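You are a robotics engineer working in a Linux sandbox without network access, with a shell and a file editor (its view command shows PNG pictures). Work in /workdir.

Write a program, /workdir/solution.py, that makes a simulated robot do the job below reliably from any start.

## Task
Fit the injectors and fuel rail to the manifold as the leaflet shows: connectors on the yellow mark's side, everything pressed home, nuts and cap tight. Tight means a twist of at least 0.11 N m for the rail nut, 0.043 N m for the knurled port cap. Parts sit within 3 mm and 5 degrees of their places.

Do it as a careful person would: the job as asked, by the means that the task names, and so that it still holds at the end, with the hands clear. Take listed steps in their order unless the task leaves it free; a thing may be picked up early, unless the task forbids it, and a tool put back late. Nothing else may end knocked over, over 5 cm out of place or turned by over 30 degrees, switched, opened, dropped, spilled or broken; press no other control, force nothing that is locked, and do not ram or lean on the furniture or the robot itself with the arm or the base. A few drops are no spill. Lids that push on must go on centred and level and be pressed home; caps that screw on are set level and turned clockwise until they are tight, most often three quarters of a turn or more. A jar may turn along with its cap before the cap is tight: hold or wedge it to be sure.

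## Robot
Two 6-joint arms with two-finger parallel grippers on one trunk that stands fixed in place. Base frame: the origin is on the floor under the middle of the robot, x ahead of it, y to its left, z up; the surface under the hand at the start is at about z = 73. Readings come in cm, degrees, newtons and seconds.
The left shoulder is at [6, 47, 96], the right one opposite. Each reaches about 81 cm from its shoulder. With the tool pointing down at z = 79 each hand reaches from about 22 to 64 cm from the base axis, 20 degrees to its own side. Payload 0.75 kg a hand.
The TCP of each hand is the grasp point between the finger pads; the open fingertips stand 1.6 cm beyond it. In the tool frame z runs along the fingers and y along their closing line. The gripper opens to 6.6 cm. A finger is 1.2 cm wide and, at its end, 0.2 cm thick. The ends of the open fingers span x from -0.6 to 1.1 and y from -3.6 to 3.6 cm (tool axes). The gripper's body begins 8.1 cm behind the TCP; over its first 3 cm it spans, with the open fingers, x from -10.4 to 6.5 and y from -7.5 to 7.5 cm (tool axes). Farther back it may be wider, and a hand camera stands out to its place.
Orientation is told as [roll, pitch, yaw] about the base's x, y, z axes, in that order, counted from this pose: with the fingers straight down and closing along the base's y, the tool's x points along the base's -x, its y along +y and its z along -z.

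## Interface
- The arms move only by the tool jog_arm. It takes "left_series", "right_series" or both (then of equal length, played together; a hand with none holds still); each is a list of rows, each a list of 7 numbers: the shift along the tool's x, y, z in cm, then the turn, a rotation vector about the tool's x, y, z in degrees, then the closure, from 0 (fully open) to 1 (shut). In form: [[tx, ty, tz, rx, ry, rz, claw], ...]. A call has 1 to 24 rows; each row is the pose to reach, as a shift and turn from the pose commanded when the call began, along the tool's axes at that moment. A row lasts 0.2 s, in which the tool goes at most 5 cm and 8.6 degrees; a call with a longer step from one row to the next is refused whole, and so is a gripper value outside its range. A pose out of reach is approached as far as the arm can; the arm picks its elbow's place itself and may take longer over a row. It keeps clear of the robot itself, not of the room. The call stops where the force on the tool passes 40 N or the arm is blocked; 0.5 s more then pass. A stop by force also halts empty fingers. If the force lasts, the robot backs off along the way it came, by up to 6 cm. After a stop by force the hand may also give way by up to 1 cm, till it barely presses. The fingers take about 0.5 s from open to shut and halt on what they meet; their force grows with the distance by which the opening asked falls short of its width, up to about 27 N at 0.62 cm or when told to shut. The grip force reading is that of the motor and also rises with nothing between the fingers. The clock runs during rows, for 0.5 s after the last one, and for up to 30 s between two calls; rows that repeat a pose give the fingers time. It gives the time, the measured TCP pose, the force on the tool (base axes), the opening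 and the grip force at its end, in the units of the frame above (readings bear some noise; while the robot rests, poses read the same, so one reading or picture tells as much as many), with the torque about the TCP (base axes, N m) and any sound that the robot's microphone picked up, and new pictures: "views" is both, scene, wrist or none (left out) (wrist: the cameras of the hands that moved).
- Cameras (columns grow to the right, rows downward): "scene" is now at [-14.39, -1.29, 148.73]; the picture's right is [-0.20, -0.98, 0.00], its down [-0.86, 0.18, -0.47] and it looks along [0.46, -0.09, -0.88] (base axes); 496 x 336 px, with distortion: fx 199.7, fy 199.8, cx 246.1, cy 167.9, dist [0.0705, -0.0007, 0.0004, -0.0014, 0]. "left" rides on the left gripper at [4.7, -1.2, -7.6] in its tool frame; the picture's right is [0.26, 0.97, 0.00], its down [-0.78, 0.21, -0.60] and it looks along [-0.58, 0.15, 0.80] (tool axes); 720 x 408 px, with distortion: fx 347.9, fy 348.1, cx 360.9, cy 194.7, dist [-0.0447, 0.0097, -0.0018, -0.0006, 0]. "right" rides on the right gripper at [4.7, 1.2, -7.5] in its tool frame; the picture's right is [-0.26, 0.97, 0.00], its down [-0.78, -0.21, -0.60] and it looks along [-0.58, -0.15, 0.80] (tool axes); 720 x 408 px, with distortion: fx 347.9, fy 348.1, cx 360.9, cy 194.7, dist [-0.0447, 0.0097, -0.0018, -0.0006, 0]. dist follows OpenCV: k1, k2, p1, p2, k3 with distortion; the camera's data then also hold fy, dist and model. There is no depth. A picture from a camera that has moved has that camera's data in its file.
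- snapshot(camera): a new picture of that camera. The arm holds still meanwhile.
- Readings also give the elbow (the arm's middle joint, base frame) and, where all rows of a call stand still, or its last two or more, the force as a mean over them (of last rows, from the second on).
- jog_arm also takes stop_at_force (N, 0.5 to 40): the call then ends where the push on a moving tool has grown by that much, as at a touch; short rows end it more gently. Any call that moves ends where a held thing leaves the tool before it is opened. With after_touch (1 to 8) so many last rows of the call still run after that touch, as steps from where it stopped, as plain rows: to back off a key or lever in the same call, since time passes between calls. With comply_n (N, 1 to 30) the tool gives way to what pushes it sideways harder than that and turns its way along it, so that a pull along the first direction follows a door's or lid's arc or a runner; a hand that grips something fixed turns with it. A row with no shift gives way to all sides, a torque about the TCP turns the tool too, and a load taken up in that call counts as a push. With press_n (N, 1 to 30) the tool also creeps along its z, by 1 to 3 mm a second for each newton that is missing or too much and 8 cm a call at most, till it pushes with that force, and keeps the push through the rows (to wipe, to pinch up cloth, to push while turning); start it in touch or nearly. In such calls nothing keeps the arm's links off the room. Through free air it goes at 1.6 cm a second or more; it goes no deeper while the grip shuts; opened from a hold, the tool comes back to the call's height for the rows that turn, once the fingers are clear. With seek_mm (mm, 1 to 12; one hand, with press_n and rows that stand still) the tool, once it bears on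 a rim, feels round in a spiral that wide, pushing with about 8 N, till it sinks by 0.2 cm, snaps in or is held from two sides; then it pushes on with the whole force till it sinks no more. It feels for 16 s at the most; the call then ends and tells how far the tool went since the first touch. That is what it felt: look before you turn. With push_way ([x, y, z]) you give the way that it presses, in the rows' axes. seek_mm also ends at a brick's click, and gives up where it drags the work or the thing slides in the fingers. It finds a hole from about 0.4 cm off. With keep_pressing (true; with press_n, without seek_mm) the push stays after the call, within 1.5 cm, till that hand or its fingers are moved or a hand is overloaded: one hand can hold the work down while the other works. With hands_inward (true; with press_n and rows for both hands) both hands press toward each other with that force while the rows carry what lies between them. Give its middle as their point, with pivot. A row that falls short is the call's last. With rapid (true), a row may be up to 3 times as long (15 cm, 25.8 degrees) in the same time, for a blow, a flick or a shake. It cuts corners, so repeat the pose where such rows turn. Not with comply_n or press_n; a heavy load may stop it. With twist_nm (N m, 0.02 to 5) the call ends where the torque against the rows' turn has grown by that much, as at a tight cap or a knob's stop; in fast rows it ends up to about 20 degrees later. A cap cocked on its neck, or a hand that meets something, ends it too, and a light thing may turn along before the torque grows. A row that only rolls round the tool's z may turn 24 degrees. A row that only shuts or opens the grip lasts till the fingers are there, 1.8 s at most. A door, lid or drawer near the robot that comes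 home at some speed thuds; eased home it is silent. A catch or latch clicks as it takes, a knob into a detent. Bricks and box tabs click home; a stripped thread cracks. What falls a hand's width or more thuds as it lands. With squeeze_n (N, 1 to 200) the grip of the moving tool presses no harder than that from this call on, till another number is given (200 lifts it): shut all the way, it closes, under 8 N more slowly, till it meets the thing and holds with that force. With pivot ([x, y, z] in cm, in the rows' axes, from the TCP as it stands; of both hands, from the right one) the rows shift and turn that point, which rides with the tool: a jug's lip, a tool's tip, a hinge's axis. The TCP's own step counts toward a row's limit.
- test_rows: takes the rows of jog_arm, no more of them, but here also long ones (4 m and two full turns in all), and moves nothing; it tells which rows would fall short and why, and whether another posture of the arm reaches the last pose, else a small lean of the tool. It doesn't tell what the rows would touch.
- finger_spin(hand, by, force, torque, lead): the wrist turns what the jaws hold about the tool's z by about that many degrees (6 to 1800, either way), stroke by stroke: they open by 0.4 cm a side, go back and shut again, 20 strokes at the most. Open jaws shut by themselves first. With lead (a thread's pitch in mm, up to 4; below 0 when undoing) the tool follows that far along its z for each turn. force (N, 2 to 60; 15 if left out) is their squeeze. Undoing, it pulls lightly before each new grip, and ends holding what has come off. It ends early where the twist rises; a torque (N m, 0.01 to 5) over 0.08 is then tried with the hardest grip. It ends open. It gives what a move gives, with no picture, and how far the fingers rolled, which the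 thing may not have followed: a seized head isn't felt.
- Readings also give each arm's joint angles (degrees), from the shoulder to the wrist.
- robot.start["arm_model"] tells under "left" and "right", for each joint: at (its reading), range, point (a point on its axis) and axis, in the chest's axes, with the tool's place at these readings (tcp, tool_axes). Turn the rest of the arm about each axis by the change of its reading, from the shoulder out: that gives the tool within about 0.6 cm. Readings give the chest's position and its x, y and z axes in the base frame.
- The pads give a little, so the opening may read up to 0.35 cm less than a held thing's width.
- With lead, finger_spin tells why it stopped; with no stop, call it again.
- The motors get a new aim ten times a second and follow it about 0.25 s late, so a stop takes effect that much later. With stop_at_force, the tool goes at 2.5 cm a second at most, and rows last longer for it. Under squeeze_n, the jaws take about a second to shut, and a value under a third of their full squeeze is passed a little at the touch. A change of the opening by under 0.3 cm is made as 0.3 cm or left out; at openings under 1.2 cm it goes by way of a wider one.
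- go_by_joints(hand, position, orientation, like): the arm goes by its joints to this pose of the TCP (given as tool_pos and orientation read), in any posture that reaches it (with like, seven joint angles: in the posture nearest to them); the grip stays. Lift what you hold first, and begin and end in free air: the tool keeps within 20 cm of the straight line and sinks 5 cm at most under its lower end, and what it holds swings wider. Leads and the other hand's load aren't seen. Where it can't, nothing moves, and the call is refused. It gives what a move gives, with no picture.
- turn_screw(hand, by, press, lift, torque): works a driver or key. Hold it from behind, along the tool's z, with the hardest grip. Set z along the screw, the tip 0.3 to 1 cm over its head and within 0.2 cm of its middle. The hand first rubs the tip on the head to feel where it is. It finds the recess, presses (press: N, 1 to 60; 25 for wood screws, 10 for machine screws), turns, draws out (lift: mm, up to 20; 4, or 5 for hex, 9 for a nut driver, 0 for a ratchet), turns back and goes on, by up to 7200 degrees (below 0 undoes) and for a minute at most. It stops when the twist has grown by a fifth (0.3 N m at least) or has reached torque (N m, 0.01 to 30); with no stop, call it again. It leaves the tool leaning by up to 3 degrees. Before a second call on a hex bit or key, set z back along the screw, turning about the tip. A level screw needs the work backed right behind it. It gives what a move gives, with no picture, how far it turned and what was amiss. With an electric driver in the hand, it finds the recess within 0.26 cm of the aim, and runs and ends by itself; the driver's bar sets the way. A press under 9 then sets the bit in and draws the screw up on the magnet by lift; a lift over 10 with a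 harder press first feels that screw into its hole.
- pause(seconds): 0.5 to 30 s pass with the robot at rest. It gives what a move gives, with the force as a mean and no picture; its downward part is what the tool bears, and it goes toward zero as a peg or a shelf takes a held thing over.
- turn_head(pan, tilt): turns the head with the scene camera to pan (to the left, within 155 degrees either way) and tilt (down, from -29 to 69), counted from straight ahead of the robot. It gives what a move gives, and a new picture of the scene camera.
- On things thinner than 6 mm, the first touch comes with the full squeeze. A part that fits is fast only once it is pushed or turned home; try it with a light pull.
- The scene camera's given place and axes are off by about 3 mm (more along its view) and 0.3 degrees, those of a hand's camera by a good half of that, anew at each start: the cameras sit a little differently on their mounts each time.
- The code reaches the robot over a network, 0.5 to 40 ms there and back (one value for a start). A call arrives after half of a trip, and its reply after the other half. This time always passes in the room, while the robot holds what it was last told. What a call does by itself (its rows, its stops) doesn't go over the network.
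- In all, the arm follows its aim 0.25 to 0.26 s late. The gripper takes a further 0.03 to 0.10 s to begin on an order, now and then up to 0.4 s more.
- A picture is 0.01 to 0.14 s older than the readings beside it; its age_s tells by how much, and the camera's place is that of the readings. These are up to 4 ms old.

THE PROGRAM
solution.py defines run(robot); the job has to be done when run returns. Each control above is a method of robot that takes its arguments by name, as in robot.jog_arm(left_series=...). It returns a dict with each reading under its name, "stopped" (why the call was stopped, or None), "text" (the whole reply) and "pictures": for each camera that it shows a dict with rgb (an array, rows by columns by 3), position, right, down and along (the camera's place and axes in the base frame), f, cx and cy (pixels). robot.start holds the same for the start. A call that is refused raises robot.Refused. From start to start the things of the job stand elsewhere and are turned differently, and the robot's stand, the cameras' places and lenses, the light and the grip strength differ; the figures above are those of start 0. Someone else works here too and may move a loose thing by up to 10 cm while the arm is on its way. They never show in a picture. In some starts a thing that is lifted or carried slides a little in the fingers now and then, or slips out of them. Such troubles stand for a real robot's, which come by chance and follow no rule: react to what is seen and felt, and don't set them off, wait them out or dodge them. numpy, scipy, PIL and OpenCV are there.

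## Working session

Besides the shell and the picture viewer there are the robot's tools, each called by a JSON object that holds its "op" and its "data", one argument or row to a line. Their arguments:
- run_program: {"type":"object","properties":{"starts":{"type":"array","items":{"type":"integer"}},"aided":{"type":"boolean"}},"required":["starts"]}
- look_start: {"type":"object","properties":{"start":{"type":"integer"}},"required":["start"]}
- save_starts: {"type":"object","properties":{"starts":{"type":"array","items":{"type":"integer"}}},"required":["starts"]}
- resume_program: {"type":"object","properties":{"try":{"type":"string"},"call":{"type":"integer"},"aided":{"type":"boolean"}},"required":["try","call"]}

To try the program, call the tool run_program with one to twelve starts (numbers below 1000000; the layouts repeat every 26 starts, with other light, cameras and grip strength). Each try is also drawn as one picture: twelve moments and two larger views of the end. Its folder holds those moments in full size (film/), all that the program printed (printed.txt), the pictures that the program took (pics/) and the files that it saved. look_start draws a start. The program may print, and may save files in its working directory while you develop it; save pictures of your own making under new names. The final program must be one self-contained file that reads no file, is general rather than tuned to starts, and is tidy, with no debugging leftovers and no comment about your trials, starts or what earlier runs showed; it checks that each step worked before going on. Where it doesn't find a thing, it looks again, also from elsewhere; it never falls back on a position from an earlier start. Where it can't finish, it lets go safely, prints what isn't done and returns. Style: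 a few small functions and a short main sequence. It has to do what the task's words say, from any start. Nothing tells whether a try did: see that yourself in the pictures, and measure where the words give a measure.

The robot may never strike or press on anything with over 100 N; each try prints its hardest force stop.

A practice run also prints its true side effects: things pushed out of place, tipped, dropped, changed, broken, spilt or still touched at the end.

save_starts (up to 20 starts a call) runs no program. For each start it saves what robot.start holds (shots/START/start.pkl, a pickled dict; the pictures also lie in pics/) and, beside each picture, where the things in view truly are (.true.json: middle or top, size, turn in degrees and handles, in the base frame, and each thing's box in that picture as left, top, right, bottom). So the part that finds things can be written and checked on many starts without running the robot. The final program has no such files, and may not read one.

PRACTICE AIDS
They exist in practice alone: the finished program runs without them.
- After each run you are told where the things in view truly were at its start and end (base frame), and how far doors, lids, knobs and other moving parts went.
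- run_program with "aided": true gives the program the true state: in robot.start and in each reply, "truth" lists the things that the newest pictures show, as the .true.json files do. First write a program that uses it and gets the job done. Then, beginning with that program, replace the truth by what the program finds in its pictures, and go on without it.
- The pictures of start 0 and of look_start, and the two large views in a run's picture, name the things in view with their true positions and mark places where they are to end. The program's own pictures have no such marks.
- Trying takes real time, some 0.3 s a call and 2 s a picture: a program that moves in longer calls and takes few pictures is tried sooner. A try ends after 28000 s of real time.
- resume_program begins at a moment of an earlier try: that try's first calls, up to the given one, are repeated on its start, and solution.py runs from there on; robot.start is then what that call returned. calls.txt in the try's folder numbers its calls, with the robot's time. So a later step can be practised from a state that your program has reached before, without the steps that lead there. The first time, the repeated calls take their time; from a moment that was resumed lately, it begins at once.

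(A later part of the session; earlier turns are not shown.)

```bash
cd /workdir && cat src/c_vision.py src/d_kinds.py
```

```text
# ---------------------------------------------------------------- pictures

# Each colour as ranges of log(red / green), log(blue / green) and log brightness against the table.
COLOURS = {
    "table": ((-0.9, -0.1), (0.1, 0.6), (-1.6, 0.4)),
    "light": ((-0.1, 0.15), (-0.2, 0.08), (-0.25, 2)),
    "white": ((-0.1, 0.15), (-0.2, 0.08), (-0.1, 2)),
    "grey": ((-0.11, 0.2), (-0.2, 0.1), (-1.2, 2)),
    "dark": ((-0.25, 0.25), (-0.2, 0.3), (-4, -0.45)),
    "red": ((0.45, 3), (-0.15, 0.4), (-4, 1)),
    "orange": ((0.45, 2), (-1.2, -0.12), (-2.5, 1)),
    "brass": ((-0.1, 0.4), (-2, -0.2), (-2, 2)),
    "wood": ((0.05, 0.35), (-0.6, -0.15), (-1, 1)),
    "yellow": ((-0.05, 0.35), (-3, -0.3), (-0.6, 2)),
    "green": ((-2, -0.2), (-0.8, -0.05), (-2.5, 1)),
    "blue": ((-3, -0.4), (0.4, 2), (-1.6, 0.2)),
}
TABLE_TINT = np.array([0.82, 1.0, 1.21])


class View:
    """A picture with its camera's pose, and a mask of what the robot's own fingers leave free."""

    def __init__(self, picture):
        self.rgb = picture["rgb"]
        self.focus, self.centre = np.array([picture["f"], picture["fy"]]), np.array([picture["cx"], picture["cy"]])
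        self.dist = np.array(picture["dist"], float)
        self.pose = at(picture["position"])
        axes = np.transpose([picture["right"], picture["down"], picture["along"]])
        self.pose[:3, :3] = Rotation.from_matrix(axes).as_matrix()
        self.free = np.ones(self.rgb.shape[:2], np.uint8)

    @property
    def eye(self):
        return self.pose[:3, 3]

    @cached_property
    def smooth(self):
        return cv2.GaussianBlur((255 * (self.rgb / 255) ** 0.8).astype(np.float32), (0, 0), 0.8)

    @cached_property
    def colours(self):
        """For each pixel and colour, how well they match, from 0 to 255."""
        rgb = cv2.GaussianBlur(self.rgb.astype(np.float32), (0, 0), 0.7) + 4
        r, g, b = rgb.transpose(2, 0, 1)
        table = (b > 1.25 * r) & (g > 1.05 * r) & (b > 1.05 * g) & (b > 70) & (self.free > 0)
        tint = np.median(rgb[table], 0) if table.sum() > 3000 else 140 * TABLE_TINT
        r, g, b = np.log(rgb * (TABLE_TINT / tint).astype(np.float32)).transpose(2, 0, 1)
        maps = []
        for ranges in COLOURS.values():
            inside = [np.minimum(x - low, high - x) / soft
                      for x, (low, high), soft in zip((r - g, b - g, g), ranges, (0.08, 0.08, 0.3))]
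            maps.append((255 * np.clip(np.min(inside, 0) + 0.5, 0, 1)).astype(np.uint8))
        return np.array(maps)

    def project(self, points):
        p = (points - self.eye) @ self.pose[:3, :3]
        x, y = np.moveaxis(np.clip(p[..., :2] / np.maximum(p[..., 2:], 0.2), -2, 2), -1, 0)
        k1, k2, p1, p2, _ = self.dist
        r = x * x + y * y
        k = 1 + k1 * r + k2 * r * r + 2 * (p1 * y + p2 * x)
        return np.stack([x * k + p2 * r, y * k + p1 * r], -1) * self.focus + self.centre

    def on_level(self, pixels, z):
        """Where the rays through the pixels reach this height."""
        flat = cv2.undistortPoints(((pixels - self.centre) / self.focus).reshape(-1, 1, 2), np.eye(3), self.dist)
        rays = np.c_[flat[:, 0], np.ones(len(flat))] @ self.pose[:3, :3].T
        return self.eye + rays * (z - self.eye[2]) / np.minimum(rays[:, 2:], -1e-3)

    def cells(self, pixels):
        """Row and column of each pixel, and whether it is free to see."""
        size = np.array(self.free.shape[::-1])
        u, v = np.moveaxis(np.clip(pixels + 0.5, 0, size - 1).astype(int), -1, 0)
        return v, u, (self.free[v, u] > 0) & ((pixels > 2) & (pixels < size - 3)).all(-1)

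    def sees(self, points):
        return self.cells(self.project(points))[2]

    def without(self, hulls, T):
        """The mask of free pixels, less the outlines of these convex bodies at this pose."""
        free = self.free.copy()
        for corners in hulls:
            outline = cv2.convexHull(self.project(carry(T, corners)).round().astype(np.int32))
            cv2.fillPoly(free, [outline], 0)
            cv2.polylines(free, [outline], True, 0, 5)
        return free

    def outline(self, shape, T, blockers=()):
        """The shape's visible edge points, their pixels and the edges' normals in the picture."""
        points, ways = shape.edges(carry(inv(T), self.eye))
        points, ways = carry(T, points), ways @ T[:3, :3].T
        pixels = self.project(points)
        tangents = self.project(points + 0.01 * ways) - pixels
        seen = self.cells(pixels)[2] & (np.linalg.norm(tangents, axis=1) > 0.02)
        seen[seen] = ~hidden(points[seen], self.eye, blockers)
        return points[seen], pixels[seen], unit(tangents[seen])[:, ::-1] * (1, -1)

    def steps(self, pixels, normals, reach):
        """Offsets and strengths of the colour steps met along each normal."""
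        offsets = np.arange(-reach - 1, reach + 1.1, 0.5)
        profile = 0
        for aside in (-1.2, 0, 1.2):
            start = pixels + aside * normals[:, ::-1] * (1, -1)
            line = (start[:, None] + normals[:, None] * offsets[:, None]).astype(np.float32)
            profile = profile + cv2.remap(self.smooth, line, None, cv2.INTER_LINEAR, borderMode=cv2.BORDER_REPLICATE)
        slope = np.linalg.norm(profile[:, 2:] - profile[:, :-2], axis=2) / 5.2
        before, here, after = slope[:, :-2], slope[:, 1:-1], slope[:, 2:]
        peak = (here >= before) & (here > after) & (here > 2)
        nudge = 0.25 * (before - after) / np.minimum(before - 2 * here + after, -1e-6)
        return offsets[2:-2] + np.where(peak, nudge, 0), np.where(peak, here / (here + 6), 0)

    def flow(self, points, pivot):
        """How far the points move in the picture for each unit of a twist about the pivot."""
        moved = carry(twist(0.01 * np.eye(6), pivot), points)
        return np.moveaxis(self.project(moved) - self.project(points), 0, -1) * 100


def hidden(points, eye, things, grow=-0.03):
    result = np.zeros(len(points), bool)
    for thing in things:
        back = inv(thing.pose)
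        result |= thing.shape.hides(carry(back, points), carry(back, eye), grow)
    return result


def fit_edges(views, shape, T, doubt, pivot=None, blockers=(), reaches=(8, 4, 3)):
    """Move the shape's edges onto those in the pictures; gives the pose and the share that matches.

    doubt tells how far the pose may be off, in degrees and cm: one figure each, or three.
    """
    pivot = carry(T, shape.middle) if pivot is None else pivot
    prior, x = np.diag(np.repeat(doubt, 6 // len(doubt)) ** -2.0), np.zeros(6)
    for reach in reaches:
        found = []
        for view in views:
            points, pixels, normals = view.outline(shape, twist(x, pivot) @ T, blockers)
            if len(points) > 5:
                flow = np.einsum("ni,nij->nj", normals, view.flow(points, pivot + x[3:]))
                found.append((*view.steps(pixels, normals, reach), flow))
        if not found:
            return T, 0.0
        offsets, strengths, flow = map(np.concatenate, zip(*found))
        dx = np.zeros(6)
        for blur in np.geomspace(reach / 2, max(reach / 5, 0.7), 6):
            weights = strengths * np.exp(-0.5 * ((offsets - (flow @ dx)[:, None]) / blur) ** 2)
            total = weights.sum(1)
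            match = total / (total + 0.15)
            pull = flow.T * match / (4 * blur ** 2)
            dx = np.linalg.solve(pull @ flow + prior, pull @ ((weights * offsets).sum(1) / (total + 1e-9)) - prior @ x)
        x += dx
    return twist(x, pivot) @ T, match.mean()


def edge_scores(view, shape, poses, blur=2.5):
    """How well the shape's edges match the picture at each of many poses near the first."""
    gx, gy = cv2.Sobel(view.smooth, -1, 1, 0) / 8, cv2.Sobel(view.smooth, -1, 0, 1) / 8
    maps = []
    for angle in np.arange(8) * np.pi / 8:
        c, s = np.float32([np.cos(angle), np.sin(angle)])
        m = np.maximum(np.linalg.norm(gx * c + gy * s, axis=2) - 1.5 * np.linalg.norm(gy * c - gx * s, axis=2), 0)
        m = cv2.GaussianBlur(m / (m + 4) * view.free, (0, 0), blur)
        maps.append(m - cv2.GaussianBlur(m, (0, 0), 4 * blur))
    points, ways = shape.edges(carry(inv(poses[0]), view.eye))
    pick = RANDOM.permutation(len(points))[:400]
    points, ways = points[pick], ways[pick]
    dx, dy = (view.project(carry(poses[0], points + 0.01 * ways)) - view.project(carry(poses[0], points))).T
    bins = np.round(np.arctan2(dx, -dy) * 8 / np.pi).astype(int) % 8
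    v, u, seen = view.cells(view.project(carry(poses, points)))
    return (np.array(maps)[bins, v, u] * seen).mean(1)


def colour_scores(views, shape, poses):
    """How well the shape's colours fill its outline, and end there, at each pose: from -1 to 1."""
    points, normals, colours = (a[:240] for a in shape.skin)
    total = count = 0
    for view in views:
        sight = carry(inv(poses), view.eye)[:, None] - points
        facing = (unit(sight) * normals).sum(-1)
        rim = np.abs(facing) < 0.2
        weights = np.where(rim, 0.6, np.maximum(facing, 0))
        halo = max(1.5 * shape.step, 2.5 * np.linalg.norm(sight[0, 0]) / view.focus[0])
        v, u, seen = view.cells(view.project(carry(poses, points + halo * rim[..., None] * normals)))
        total += (weights * seen * (view.colours[colours, v, u] / 127.5 - 1) * np.where(rim, -1, 1)).sum(1)
        count += (weights * (0.5 + 0.5 * seen)).sum(1)
    return total / count


def search(views, shape, poses, doubt):
    """Start from many poses and breed the one whose colours match best, above the table."""
    for scale in (1, 0.7, 0.5, 0.3, 0.2, 0.1):
        sunk = np.maximum(TABLE - 0.1 - carry(poses, shape.corners)[..., 2].min(1), 0)
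        scores = colour_scores(views, shape, poses) - 0.5 * sunk
        best = poses[np.argsort(-scores)[:15]]
        parents = np.repeat(best, 15, 0)
        x = RANDOM.normal(size=(len(parents), 6)) * np.repeat(doubt, 6 // len(doubt)) * scale
        poses = np.concatenate([best, twist(x, carry(parents, shape.middle)) @ parents])
    return best[0], scores.max()


# ---------------------------------------------------------------- the kinds of things, and where they are

@dataclass(eq=False)
class Kind:
    name: str
    shape: Shape
    colour: str         # the colour by which it is spotted
    count: int
    rests: tuple = (EYE,)   # the ways it can lie on the table

    @cached_property
    def size(self):
        return apart(*self.shape.bounds)

    @cached_property
    def patch(self):
        """Middle and visible area of the part that has the telling colour."""
        points, _, colours = self.shape.skin
        points = points[colours == list(COLOURS).index(self.colour)]
        return points.mean(0), len(points) * self.shape.step ** 2 / 4

    @cached_property
    def resting(self):
        """Its poses at rest on the table, about the origin."""
        rests = np.array(self.rests) @ at(-self.shape.middle * (0, 0, 1))
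        return at(0, 0, TABLE - carry(rests, self.shape.corners)[..., 2].min(1)) @ rests


ANY_WAY = (EYE, rx(90), rx(180))
MANIFOLD = Kind("manifold", manifold_shape(), "yellow", 1)
LEAFLET = Kind("leaflet", leaflet_shape(), "white", 1)
BOARD = Kind("board", board_shape(), "wood", 1)
RAIL = Kind("rail", rail_shape(), "red", 1)
REGULATOR = Kind("regulator", regulator_shape(), "brass", 1, (rx(90), rx(78), rx(107), EYE))
INJECTOR = Kind("injector", injector_shape(), "green", 4, (rx(90), rx(-90), EYE))
SEAL = Kind("seal", ring_shape("orange", 0.93, 1.1, 0.48), "orange", 4, ANY_WAY[:2])
SPACER = Kind("spacer", ring_shape("light", 0.9, 2.5, 0.39), "light", 2, ANY_WAY[:2])
NUT = Kind("nut", nut_shape(), "brass", 2, ANY_WAY)
CAP = Kind("cap", ring_shape("dark", 0.78, 1.5), "dark", 1, ANY_WAY)
LOOSE = (RAIL, REGULATOR, BOARD, INJECTOR, SEAL, SPACER, NUT, CAP)


@dataclass(eq=False)
class Thing:
    kind: Kind
    pose: np.ndarray
    fitted: bool = False

    @property
    def shape(self):
        return self.kind.shape

    @property
    def middle(self):
        return carry(self.pose, self.shape.middle)


def base_plate():
    s = Shape(10)
    s.box("dark", (-30, -70, TABLE), (18, 70, 83.5))
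    return Thing(Kind("robot's base", s, "dark", 1), EYE, True)


def clearance(things, points, radii, cap=3.0):
    """The least gap, up to cap, between the table or the things and each set of balls."""
    gaps = np.minimum(points[..., 2] - TABLE, cap + radii)
    low, high = points.reshape(-1, 3).min(0), points.reshape(-1, 3).max(0)
    for thing in things:
        corners = carry(thing.pose, thing.shape.corners)
        a, b = corners.min(0) - cap - radii.max(), corners.max(0) + cap + radii.max()
        if (a < high).all() and (b > low).all():
            near = ((points > a) & (points < b)).all(-1)
            gaps[near] = np.minimum(gaps[near], thing.shape.distance(carry(inv(thing.pose), points[near])))
    return (gaps - radii).min(-1)


def spots(kind, view, things):
    """Places on the table where the picture shows a patch like the kind's that no known thing explains."""
    mask = view.colours[list(COLOURS).index(kind.colour)] > 127
    for thing in things:
        if kind not in (INJECTOR, SEAL) or thing.kind not in (MANIFOLD, BOARD):
            mask &= view.without(thing.shape.hulls, thing.pose) > 0
    _, _, stats, middles = cv2.connectedComponentsWithStats((mask & (view.free > 0)).astype(np.uint8))
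    places = view.on_level(middles, carry(kind.resting[0], kind.patch[0])[2])
    share = stats[:, cv2.CC_STAT_AREA] * (apart(places, view.eye) / view.focus[0]) ** 2 / kind.patch[1]
    on_table = (np.abs(places[:, :2] - (55, 0)) < (42, 75)).all(1)
    return places[1:][(on_table & (share > 0.15) & (share < 3))[1:]]


def locate(kind, views, place, things):
    """The pose and the score of a thing of this kind whose telling patch is seen near the place."""
    views = [v for v in views if v.sees(place) and not hidden((place + UP / 2)[None], v.eye, things)[0]]
    views = sorted(views, key=lambda v: apart(v.eye, place) / v.focus[0])[:3]
    if not views:
        return EYE, -1.0
    n, spread = 1200, 0.07 * kind.size
    poses = rz(RANDOM.uniform(0, 360, n)) @ kind.resting[RANDOM.integers(len(kind.rests), size=n)]
    aside = place - carry(poses, kind.patch[0]) + RANDOM.normal(size=(n, 3)) * spread
    poses = at(aside * (1, 1, 0)) @ poses
    flat = kind in (MANIFOLD, LEAFLET, BOARD, RAIL)
    doubt = np.array((0.1, 0.1, 6, spread, spread, 0.02) if flat else (12, 12, 12, spread, spread, spread))
    if not flat:
        sight = views[0].eye - place
        poses[::4] = at(np.outer(RANDOM.uniform(0, 3, n // 4), sight / sight[2])) @ poses[::4]
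    T, score = search(views, kind.shape, poses, doubt)
    T, match = fit_edges(views, kind.shape, T, doubt / 2, blockers=things, reaches=(5, 3))
    return T, score * match


def find(kind, views, things, least=0.2):
    """Add the missing things of this kind, as far as the pictures show them."""
    places = [place for view in views for place in spots(kind, view, things)]
    found = []
    while places:
        votes = [(apart(places, place) < 0.2 * kind.size + 0.5) for place in places]
        group = max(votes, key=np.sum)
        found.append(locate(kind, views, np.median(np.array(places)[group], 0), things))
        places = list(np.array(places)[~group])
    for T, score in sorted(found, key=lambda f: -f[1]):
        known, new = [t for t in things if t.kind is kind], Thing(kind, T)
        if score > least and len(known) < kind.count and all(apart(t.middle, new.middle) > 1.2 for t in known):
            things.append(new)
    return found


def find_leaflet(views, manifold):
    """The leaflet stands somewhere behind the manifold and faces the robot."""
    x, y, yaw = grid(np.arange(12, 42, 2), np.arange(-24, 25, 3), np.arange(-25, 26, 10))
    poses = at(manifold.pose[:3, 3]) @ at(x, y, 0) @ rz(yaw)
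    doubt = np.array((0.1, 0.1, 4, 1.5, 1.5, 0.02))
    T, _ = search(views, LEAFLET.shape, poses, doubt)
    return Thing(LEAFLET, fit_edges(views, LEAFLET.shape, T, doubt, reaches=(6, 4, 3))[0], True)
```

```bash
cd /workdir && cat src/e_arm.py src/f_bench.py dev/devtail.py dev/lib.py dev/build.py dev/t22.py
```

```text
# ---------------------------------------------------------------- an arm with its hand and camera

LIMITS = np.array([(-120, 120), (-95, 66), (24, 170), (-135, 135), (10, 122), (-172, 172)])
PLAY = np.array([0.1, 0.7, 0.38, 0.13, 0.17, 0.1])      # how far each joint trails its aim
UPPER_ARM, FOREARM, HAND = at(5.955, 0, 30), at(0, 0, 30), at(0, 0, 19.98)
WIDE = 6.6
PAD_X, TIP_Z = 0.37, 1.65       # middle of the fingertips' edge, in the tool frame


def finger_hulls(opening):
    """Convex pieces of the two fingers, as the hand's camera sees them."""
    blade = [(0.87, 0.04, 1.78), (-0.12, 0, 1.66), (-2.54, 0.67, -5), (2.07, 2.95, -4.5), (-2.54, 3.5, -5),
             (2.4, 0.6, -4.5)]
    hump = [(x, y, z) for x, z in ((3.2, -4.9), (3.5, -5.7), (3, -6.7), (0, -7), (0, -5)) for y in (0.6, 3)]
    return [np.add(piece, (0, opening / 2, 0)) * (1, side, 1) for piece in (blade, hump) for side in (1, -1)]


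def finger_shape(opening):
    s = Shape(0.15)
    for a, b, c, d in (blade[:4] for blade in finger_hulls(opening)[:2]):
        for start, end in ((a, b), (b, b + 0.7 * (c - b)), (a, a + 0.6 * (d - a))):
            s.line(start, end)
    return s


@lru_cache
def hand_balls(opening):
    """Balls that fill the hand, the fingertips first: their middles and radii."""
    balls = []
    for back in (0.1, 0.4, 0.7, 1.1, 1.6, 2.2, 3, 4, 5.2, 6.6, 8):
        r = min(0.08 + 0.18 * back, 1.5)
        low, high = -0.12 - 0.36 * back + 0.8 * r, 0.87 + 0.24 * back + (back > 6) * 0.8 - 0.8 * r
        for x, side in product(np.linspace(low, high, 3), (1, -1)):
            balls.append((x, side * (opening / 2 + r + 0.08 * back), TIP_Z - back, r))
    balls += [(x, y, z, 2.2) for x, y, z in product(np.linspace(-8.7, 4.8, 5), np.linspace(-5.8, 5.8, 4), (-9.8, -13))]
    balls += [(0, 0, z, 5) for z in (-17, -22)]
    return np.array(balls)[:, :3], np.array(balls)[:, 3]


class Arm:
    def __init__(self, robot, side, things):
        self.robot, self.side, self.things = robot, side, things
        self.sign = 1 if side == "left" else -1
        self.shoulder = np.array([6, 47 * self.sign, 96.0])
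        self.errors = np.zeros(18)      # of the joints' zeros, the shoulder's place and the tool's
        self.sightings = []
        self.opening, self.held, self.grip = WIDE, None, EYE
        self.read(robot.start)
        self.aim = self.q.copy()
        self.mount = inv(self.read_pose) @ View(robot.start["pictures"][side]).pose

    # ------------------------------------------------ kinematics

    def forward(self, q, errors=np.zeros(18)):
        a = np.moveaxis(q + errors[:6], -1, 0)
        return (at(self.shoulder) @ twist(errors[6:12]) @ rz(a[0]) @ ry(a[1]) @ UPPER_ARM @ ry(a[2]) @ FOREARM
                @ rz(a[3]) @ ry(a[4]) @ rz(a[5]) @ HAND @ twist(errors[12:]))

    def backward(self, T, errors=np.zeros(18)):
        """Joint angles for a pose; where it is out of reach, the elbow comes out straight."""
        T = inv(at(self.shoulder) @ twist(errors[6:12])) @ T @ inv(HAND @ twist(errors[12:]))
        x, y, z = np.moveaxis(T[..., :3, 3], -1, 0)
        upper, crook, fore = np.hypot(5.955, 30), np.arctan2(5.955, 30), FOREARM[2, 3]
        bend = np.arccos(np.clip((x * x + y * y + z * z - upper ** 2 - fore ** 2) / (2 * upper * fore), -1, 1))
        rise = np.arctan2(np.hypot(x, y), z) - np.arctan2(fore * np.sin(bend), upper + fore * np.cos(bend))
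        q = [np.degrees(a) for a in (np.arctan2(y, x), rise - crook, bend + crook)]
        M = ry(-q[1] - q[2]) @ rz(-q[0]) @ T
        q += [np.degrees(np.arctan2(M[..., 1, 2], M[..., 0, 2])), tilt_of(M),
              np.degrees(np.arctan2(M[..., 2, 1], -M[..., 2, 0]))]
        return np.stack(q, -1) - errors[:6]

    def joints(self, T):
        return self.backward(T, self.errors)

    def margin(self, T):
        """Degrees left to the nearest joint limit; negative if the pose cannot be taken."""
        q = self.joints(T)
        return np.minimum(q - LIMITS[:, 0], LIMITS[:, 1] - q).min(-1)

    @property
    def pose(self):
        return self.forward(self.q, self.errors)

    def room(self, poses, opening=None, skip=(), cap=3.0):
        """The gap that the hand, with what it holds, has at each pose."""
        points, radii = hand_balls(round(self.opening if opening is None else opening, 1))
        if self.held and self.held not in skip:
            load = carry(inv(self.grip), self.held.shape.skin[0][:80])
            points, radii = np.r_[points, load], np.r_[radii, np.zeros(len(load))]
        things = [t for t in self.things if t is not self.held and t not in skip]
        return clearance(things, carry(poses, points), radii, cap)

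    # ------------------------------------------------ moves

    def read(self, reply):
        self.reply = reply
        roll, pitch, yaw = reply[self.side + "_orientation"]
        self.read_pose = at(reply[self.side + "_tool_pos"]) @ rz(yaw) @ ry(pitch) @ rx(roll) @ DOWN
        self.q = self.backward(self.read_pose)
        self.width = reply[self.side + "_grip_width"]

    def send(self, aims, claw=None, **options):
        """One call that takes the joints' aims through these values."""
        claw = (1.0 if self.held else 1 - self.opening / WIDE) if claw is None else claw
        steps = inv(self.forward(self.aim)) @ self.forward(aims)
        rows = np.c_[steps[:, :3, 3], rotation_of(steps), np.full(len(aims), claw)]
        before = self.q
        self.read(self.robot.jog_arm(**{self.side + "_series": rows.tolist()}, **options))
        moved = np.sign(self.q - before) * (np.abs(self.q - before) > 0.15)
        self.aim = aims[-1] + 0.3 * np.abs(moved) * (self.q + moved * PLAY - aims[-1])
        if self.reply["stopped"] or "press_n" in options:
            self.aim = self.q.copy()

    def follow(self, path, pace=3.5, **options):
        """Take the joints along a dense path, with each aim a little ahead to make up for friction."""
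        poses = self.forward(np.r_[[self.q], path])
        steps = inv(poses[:-1]) @ poses[1:]
        effort = np.cumsum(np.maximum(np.linalg.norm(steps[:, :3, 3], axis=1) / pace,
                                      np.linalg.norm(rotation_of(steps), axis=1) / min(6.5, 4 * pace)))
        marks = np.linspace(0, effort[-1], int(effort[-1]) + 2)
        path = np.array([np.interp(marks, np.r_[0, effort], joint) for joint in np.r_[[self.q], path].T]).T
        aims = path[1:] + PLAY * np.clip(np.diff(path, axis=0) / 0.06, -1, 1)
        for part in np.array_split(aims, len(aims) // 25 + 1):
            self.send(part, **options)
            if self.reply["stopped"]:
                return

    def slide(self, T, pace=1.5, **options):
        """Move the tool in a straight line."""
        start, share = self.pose, np.linspace(0, 1, 21)[1:, None]
        way = np.r_[rotation_of(T @ inv(start)), T[:3, 3] - start[:3, 3]]
        path = twist(share * way, start[:3, 3]) @ start
        if self.margin(path).min() < min(self.margin(start), 0) - 6:
            raise Trouble(f"the {self.side} arm cannot reach that far")
        self.follow(self.joints(path), pace, **options)

    def settle(self, T, within=0.06):
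        """Correct until the readings show the fingertips at their place."""
        for _ in range(8):
            if apart(self.pose[:3, 3], T[:3, 3]) < within:
                break
            self.slide(T)

    def travel(self, T, opening=None):
        """Go to a pose by the joints, lifting the arm over whatever is in the way."""
        wider = max(self.opening, opening or 0)
        goal, lift = self.joints(T), np.array([0, -7, 0, 0, 0, 0])
        need = min(2.5, *self.room(np.array([self.pose, T]), wider)) - 0.2
        routes = []
        for up, down in sorted(product(range(6), repeat=2), key=sum):
            stops = [self.q, self.q + up * lift, goal + down * lift, goal]
            path = np.concatenate([np.linspace(a, b, int(np.abs(b - a).max() / 2) + 2)[1:]
                                   for a, b in zip(stops, stops[1:])])
            routes.append((self.room(self.forward(path, self.errors), wider).min(), path))
            if routes[-1][0] > need:
                break
        self.opening = opening or self.opening
        self.follow(max(routes, key=lambda route: route[0])[1], 2.5 if self.held else 3.5)
        if self.reply["stopped"]:
            raise Trouble(f"the {self.side} arm was stopped: {self.reply['stopped']}")

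    def park(self):
        self.travel(at(27, 55 * self.sign, 103) @ DOWN, WIDE)

    # ------------------------------------------------ looking

    def snap(self):
        self.read(self.robot.snapshot(camera=self.side))
        view = View(self.reply["pictures"][self.side])
        view.pose = self.pose @ self.mount
        view.free = view.without(finger_hulls(self.width), self.pose)
        view.q = self.q
        return view

    def viewpoints(self, point, distance, least_room=2.5):
        """Tool poses from which the camera has the point in clear sight, just past the fingertips."""
        lean, aside, roll = grid((-20, 0, 18, 35, 50), (-20, 0, 20), range(-180, 180, 45))
        toward = point - self.shoulder
        poses = rz(np.degrees(np.arctan2(toward[1], toward[0]))) @ ry(-lean) @ rx(aside) @ DOWN @ rz(roll)
        eye = self.mount[:3, 3]
        poses = at(point) @ poses @ at(-eye - distance * unit((PAD_X, 0, 3.0) - eye))
        eyes = carry(poses, eye)
        poses = poses[(self.margin(poses) > 3) & (unit(eyes - point)[:, 2] > 0.55)]
        if len(poses):
            poses = poses[self.room(poses, WIDE, cap=least_room + 1) > least_room]
        return poses

    def fit_mount(self, views):
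        """Find how the camera truly sits on the hand, from where it shows the open fingers."""
        for view in views:
            view.pose, view.free = self.mount, np.ones_like(view.free)
        fingers, _ = fit_edges(views, finger_shape(WIDE), EYE, (0.17, 0.17), self.mount[:3, 3],
                               reaches=(24, 16, 10, 6, 4, 3))
        self.mount = inv(fingers) @ self.mount

    def sight(self, view, manifold):
        """Learn the arm's errors from where a picture shows the manifold."""
        T, tool, known = manifold.pose, self.forward(view.q, self.errors)[:3, 3], len(self.sightings)
        view.pose = self.forward(view.q, self.errors) @ self.mount
        if known < 4:
            turns = np.r_[[(0, 0, 0)], grid(*[np.linspace(-8, 8, 21)] * 3).T] / (1 if known < 2 else 2)
            poses = at(tool) @ turn(turns) @ at(-tool) @ T
            T = poses[edge_scores(view, manifold.shape, poses).argmax()]
        T, match = fit_edges([view], manifold.shape, T, (2, 0.7), tool, reaches=(12, 8, 5, 3, 3))
        points = view.outline(manifold.shape, T)[0]
        if match < 0.5 or len(points) < 200:
            return match
        points = points[RANDOM.permutation(len(points))[:20]]
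        self.sightings.append((view.q, carry(manifold.pose @ inv(T), points), unit(carry(inv(view.pose), points))))
        q, points, rays = map(np.array, zip(*self.sightings))
        doubt = np.repeat((1, 4, 0.5, 1.5, 0.1, 0.15), 3)

        def misfit(errors):
            seen = unit(carry(inv(self.forward(q, errors) @ self.mount), points))
            return np.r_[(seen - rays).ravel() / 0.005, errors / doubt]

        self.errors = least_squares(misfit, self.errors, loss="soft_l1").x
        return match


# ---------------------------------------------------------------- getting to know the bench

class Bench:
    """The robot, its arms and all that it knows to be on the table."""

    def __init__(self, robot):
        self.robot, self.things = robot, [base_plate()]
        self.arms = [Arm(robot, side, self.things) for side in ("left", "right")]
        self.busy = None

    def all(self, kind):
        return [thing for thing in self.things if thing.kind is kind]

    @property
    def manifold(self):
        return self.all(MANIFOLD)[0]

    def use(self, arm):
        """Only one arm is over the table at a time."""
        if self.busy not in (None, arm):
            self.busy.park()
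        self.busy = arm
        return arm

    def overview(self):
        """Find the big things with the head's camera."""
        for arm in self.arms:
            arm.park()
        views = []
        for pan, tilt in ((0, 50), (-12, 44), (12, 56)):
            views.append(View(self.robot.turn_head(pan=pan, tilt=tilt)["pictures"]["scene"]))
            find(MANIFOLD, views, self.things, 0.3)
            if self.all(MANIFOLD):
                self.things.append(find_leaflet(views, self.manifold))
                return views
        raise Trouble("the manifold was not found")

    def calibrate(self, arm):
        """Look at the manifold in many postures, to learn where the hand truly is."""
        self.use(arm)
        targets = carry(self.manifold.pose, grid((2,), (0, 6 * arm.sign), (4,)).T)
        poses = np.concatenate([arm.viewpoints(target, 30, 6) for target in targets])
        q = arm.joints(poses) * (1, 1, 1, 1.5, 1.5, 0.7)
        novelty, views = 1000 - apart(q, np.median(q, 0)), []
        while len(arm.sightings) < 9:
            if len(views) > 16:
                raise Trouble(f"the {arm.side} camera does not make out the manifold")
            k = novelty.argmax()
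            novelty = np.minimum(novelty, apart(q, q[k]))
            arm.travel(poses[k], WIDE)
            views.append(arm.snap())
            if len(views) == 1:
                arm.fit_mount([arm.snap()])
            match = arm.sight(views[-1], self.manifold)
            note("sight", arm.side, match, arm.errors)
        return views

    def scan(self, arm, views):
        """Add pictures until this arm's half of the table has been seen twice over."""
        self.use(arm)
        cells = grid(np.arange(22, 80, 3), np.arange(0, 66, 3) * arm.sign, (TABLE + 1,)).T
        cells = cells[(apart(cells[:, :2], arm.shoulder[:2]) < 78) & (clearance(self.things, cells[:, None], np.zeros(1)) > 0.5)]
        poses = np.concatenate([arm.viewpoints(cell, 34) for cell in cells[::9]])
        probe = arm.snap()

        def shown(camera):
            probe.pose = camera
            seen = probe.sees(cells) & (apart(cells, probe.eye) < 50) & (unit(probe.eye - cells)[:, 2] > 0.5)
            return seen

        sights = np.array([shown(T @ arm.mount) for T in poses])
        counts = np.zeros(len(cells))
        for _ in range(12):
            gains = sights @ np.select([counts == 0, counts == 1], [1, 0.4])
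            k = gains.argmax()
            if gains[k] < 4:
                break
            arm.travel(poses[k], WIDE)
            views.append(arm.snap())
            counts += shown(views[-1].pose) & ~hidden(cells, views[-1].eye, self.things)
            sights[apart(poses[:, :3, 3], poses[k, :3, 3]) < 6] = False
            note("scan", gains[k], (counts == 0).sum(), (counts == 1).sum(), len(counts))


import pickle, time, traceback
np.set_printoptions(precision=2, suppress=True, linewidth=200)
LOG = []
def note(*a):
    a = [round(float(x), 2) if isinstance(x, (float, np.floating)) else x for x in a]
    print(f"[{CALLS[0]}]", *a, flush=True)
CALLS = [0]
class Spy:
    def __init__(s, robot): s._r = robot; s.start = robot.start; s.Refused = robot.Refused
    def __getattr__(s, name):
        f = getattr(s._r, name)
        def call(**kw):
            rep = f(**kw); CALLS[0] += 1
            extra = [l for l in rep['text'].split('\n') if not l.startswith(('left_', 'right_', 'chest', 'head', 'clock', 'truth')) and 'joints allow' not in l]
            LOG.append((CALLS[0], name, kw, {k: v for k, v in rep.items() if k not in ('pictures', 'text')}, extra))
            if extra or rep.get('stopped'): note('   !', name, rep.get('stopped'), ' | '.join(extra)[:400])
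            return rep
        return call
def packviews(views):
    return [{k: v for k, v in w.__dict__.items() if k not in ('smooth', 'colours')} for w in views]
import glob,pickle,json,sys,time
sys.path.insert(0,'/workdir/v');from mont import mont
for _f in sorted(glob.glob('/workdir/src/[a-z]_*.py')): exec(compile(open(_f).read(),_f,'exec'))
np.set_printoptions(precision=2,suppress=True,linewidth=170)
def draw(view,items,scale=2):
    im=cv2.resize(view.rgb,None,fx=scale,fy=scale,interpolation=cv2.INTER_CUBIC)
    for shape,T in items:
        _,uv,n=view.outline(shape,T)
        for p,q in zip(uv,n):
            t=q[::-1]*[1,-1]*0.5
            cv2.line(im,tuple((((p-t)+.5)*scale*16-8).astype(int)),tuple((((p+t)+.5)*scale*16-8).astype(int)),(255,0,255) ,1,cv2.LINE_AA,4)
    return im
def crop(v,P,cm=4,size=240,items=()):
    P=np.array(P,float);u=v.project(P[None])[0];half=cm*v.focus[0]/apart(P,v.eye);scale=size/2/half
    M=np.array([[scale,0,size/2-scale*u[0]],[0,scale,size/2-scale*u[1]]])
    im=cv2.warpAffine(v.rgb,M,(size,size),flags=cv2.INTER_CUBIC)
    for shape,T in items:
        _,uv,n=v.outline(shape,T)
        for p in uv:
            cv2.circle(im,tuple((16*(M@np.r_[p,1])).astype(int)),8,(255,0,255),-1,cv2.LINE_AA,4)
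    return im
def oldviews():
    out=[]
    for d in pickle.load(open('/workdir/dev/views3.pkl','rb')):
        if d['width']<6.4: continue
        v=View.__new__(View);v.rgb=d['rgb'];v.free=d['free'];v.pose=d['T'];v.dist=d['dist'];K=d['K'];v.focus=np.array([K[0,0],K[1,1]]);v.centre=K[:2,2].copy();v.run=d['run'];v.i=d['i'];out.append(v)
    return out
def note(*a): print(*[round(float(x),2) if isinstance(x,(float,np.floating)) else x for x in a])
def unpack(ds):
    out=[]
    for d in ds:
        v=View.__new__(View);v.__dict__.update(d);out.append(v)
    return out
import glob,sys
src=''.join(open(f).read() for f in sorted(glob.glob('/workdir/src/[a-y]_*.py')))
for f in sys.argv[1:]: src+=open(f).read()
open('/workdir/solution.py','w').write(src)
exec(open('/workdir/dev/lib.py').read())
ims=[]
for s in range(26):
    r=pickle.load(open(f'shots/{s}/start.pkl','rb'));v=View(r['pictures']['scene']);things=[base_plate()];t=time.time()
    o=[]
    for k in(MANIFOLD,):
        f=find(k,[v],things,0.0);o.append(sorted([round(x[1],2) for x in f])[::-1][:3])
    if len(things)>1: things.append(find_leaflet([v],things[1]))
    print(s,[(t.kind.name,t.pose[:3,3],round(yaw_of(t.pose))) for t in things[1:]],[list(map(float,x)) for x in o],round(time.time()-t,1))
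    ims.append(crop(v,[60,-5,80],45,260,[(t.shape,t.pose) for t in things[1:]]))
mont(ims,'v/a.png',7)
```

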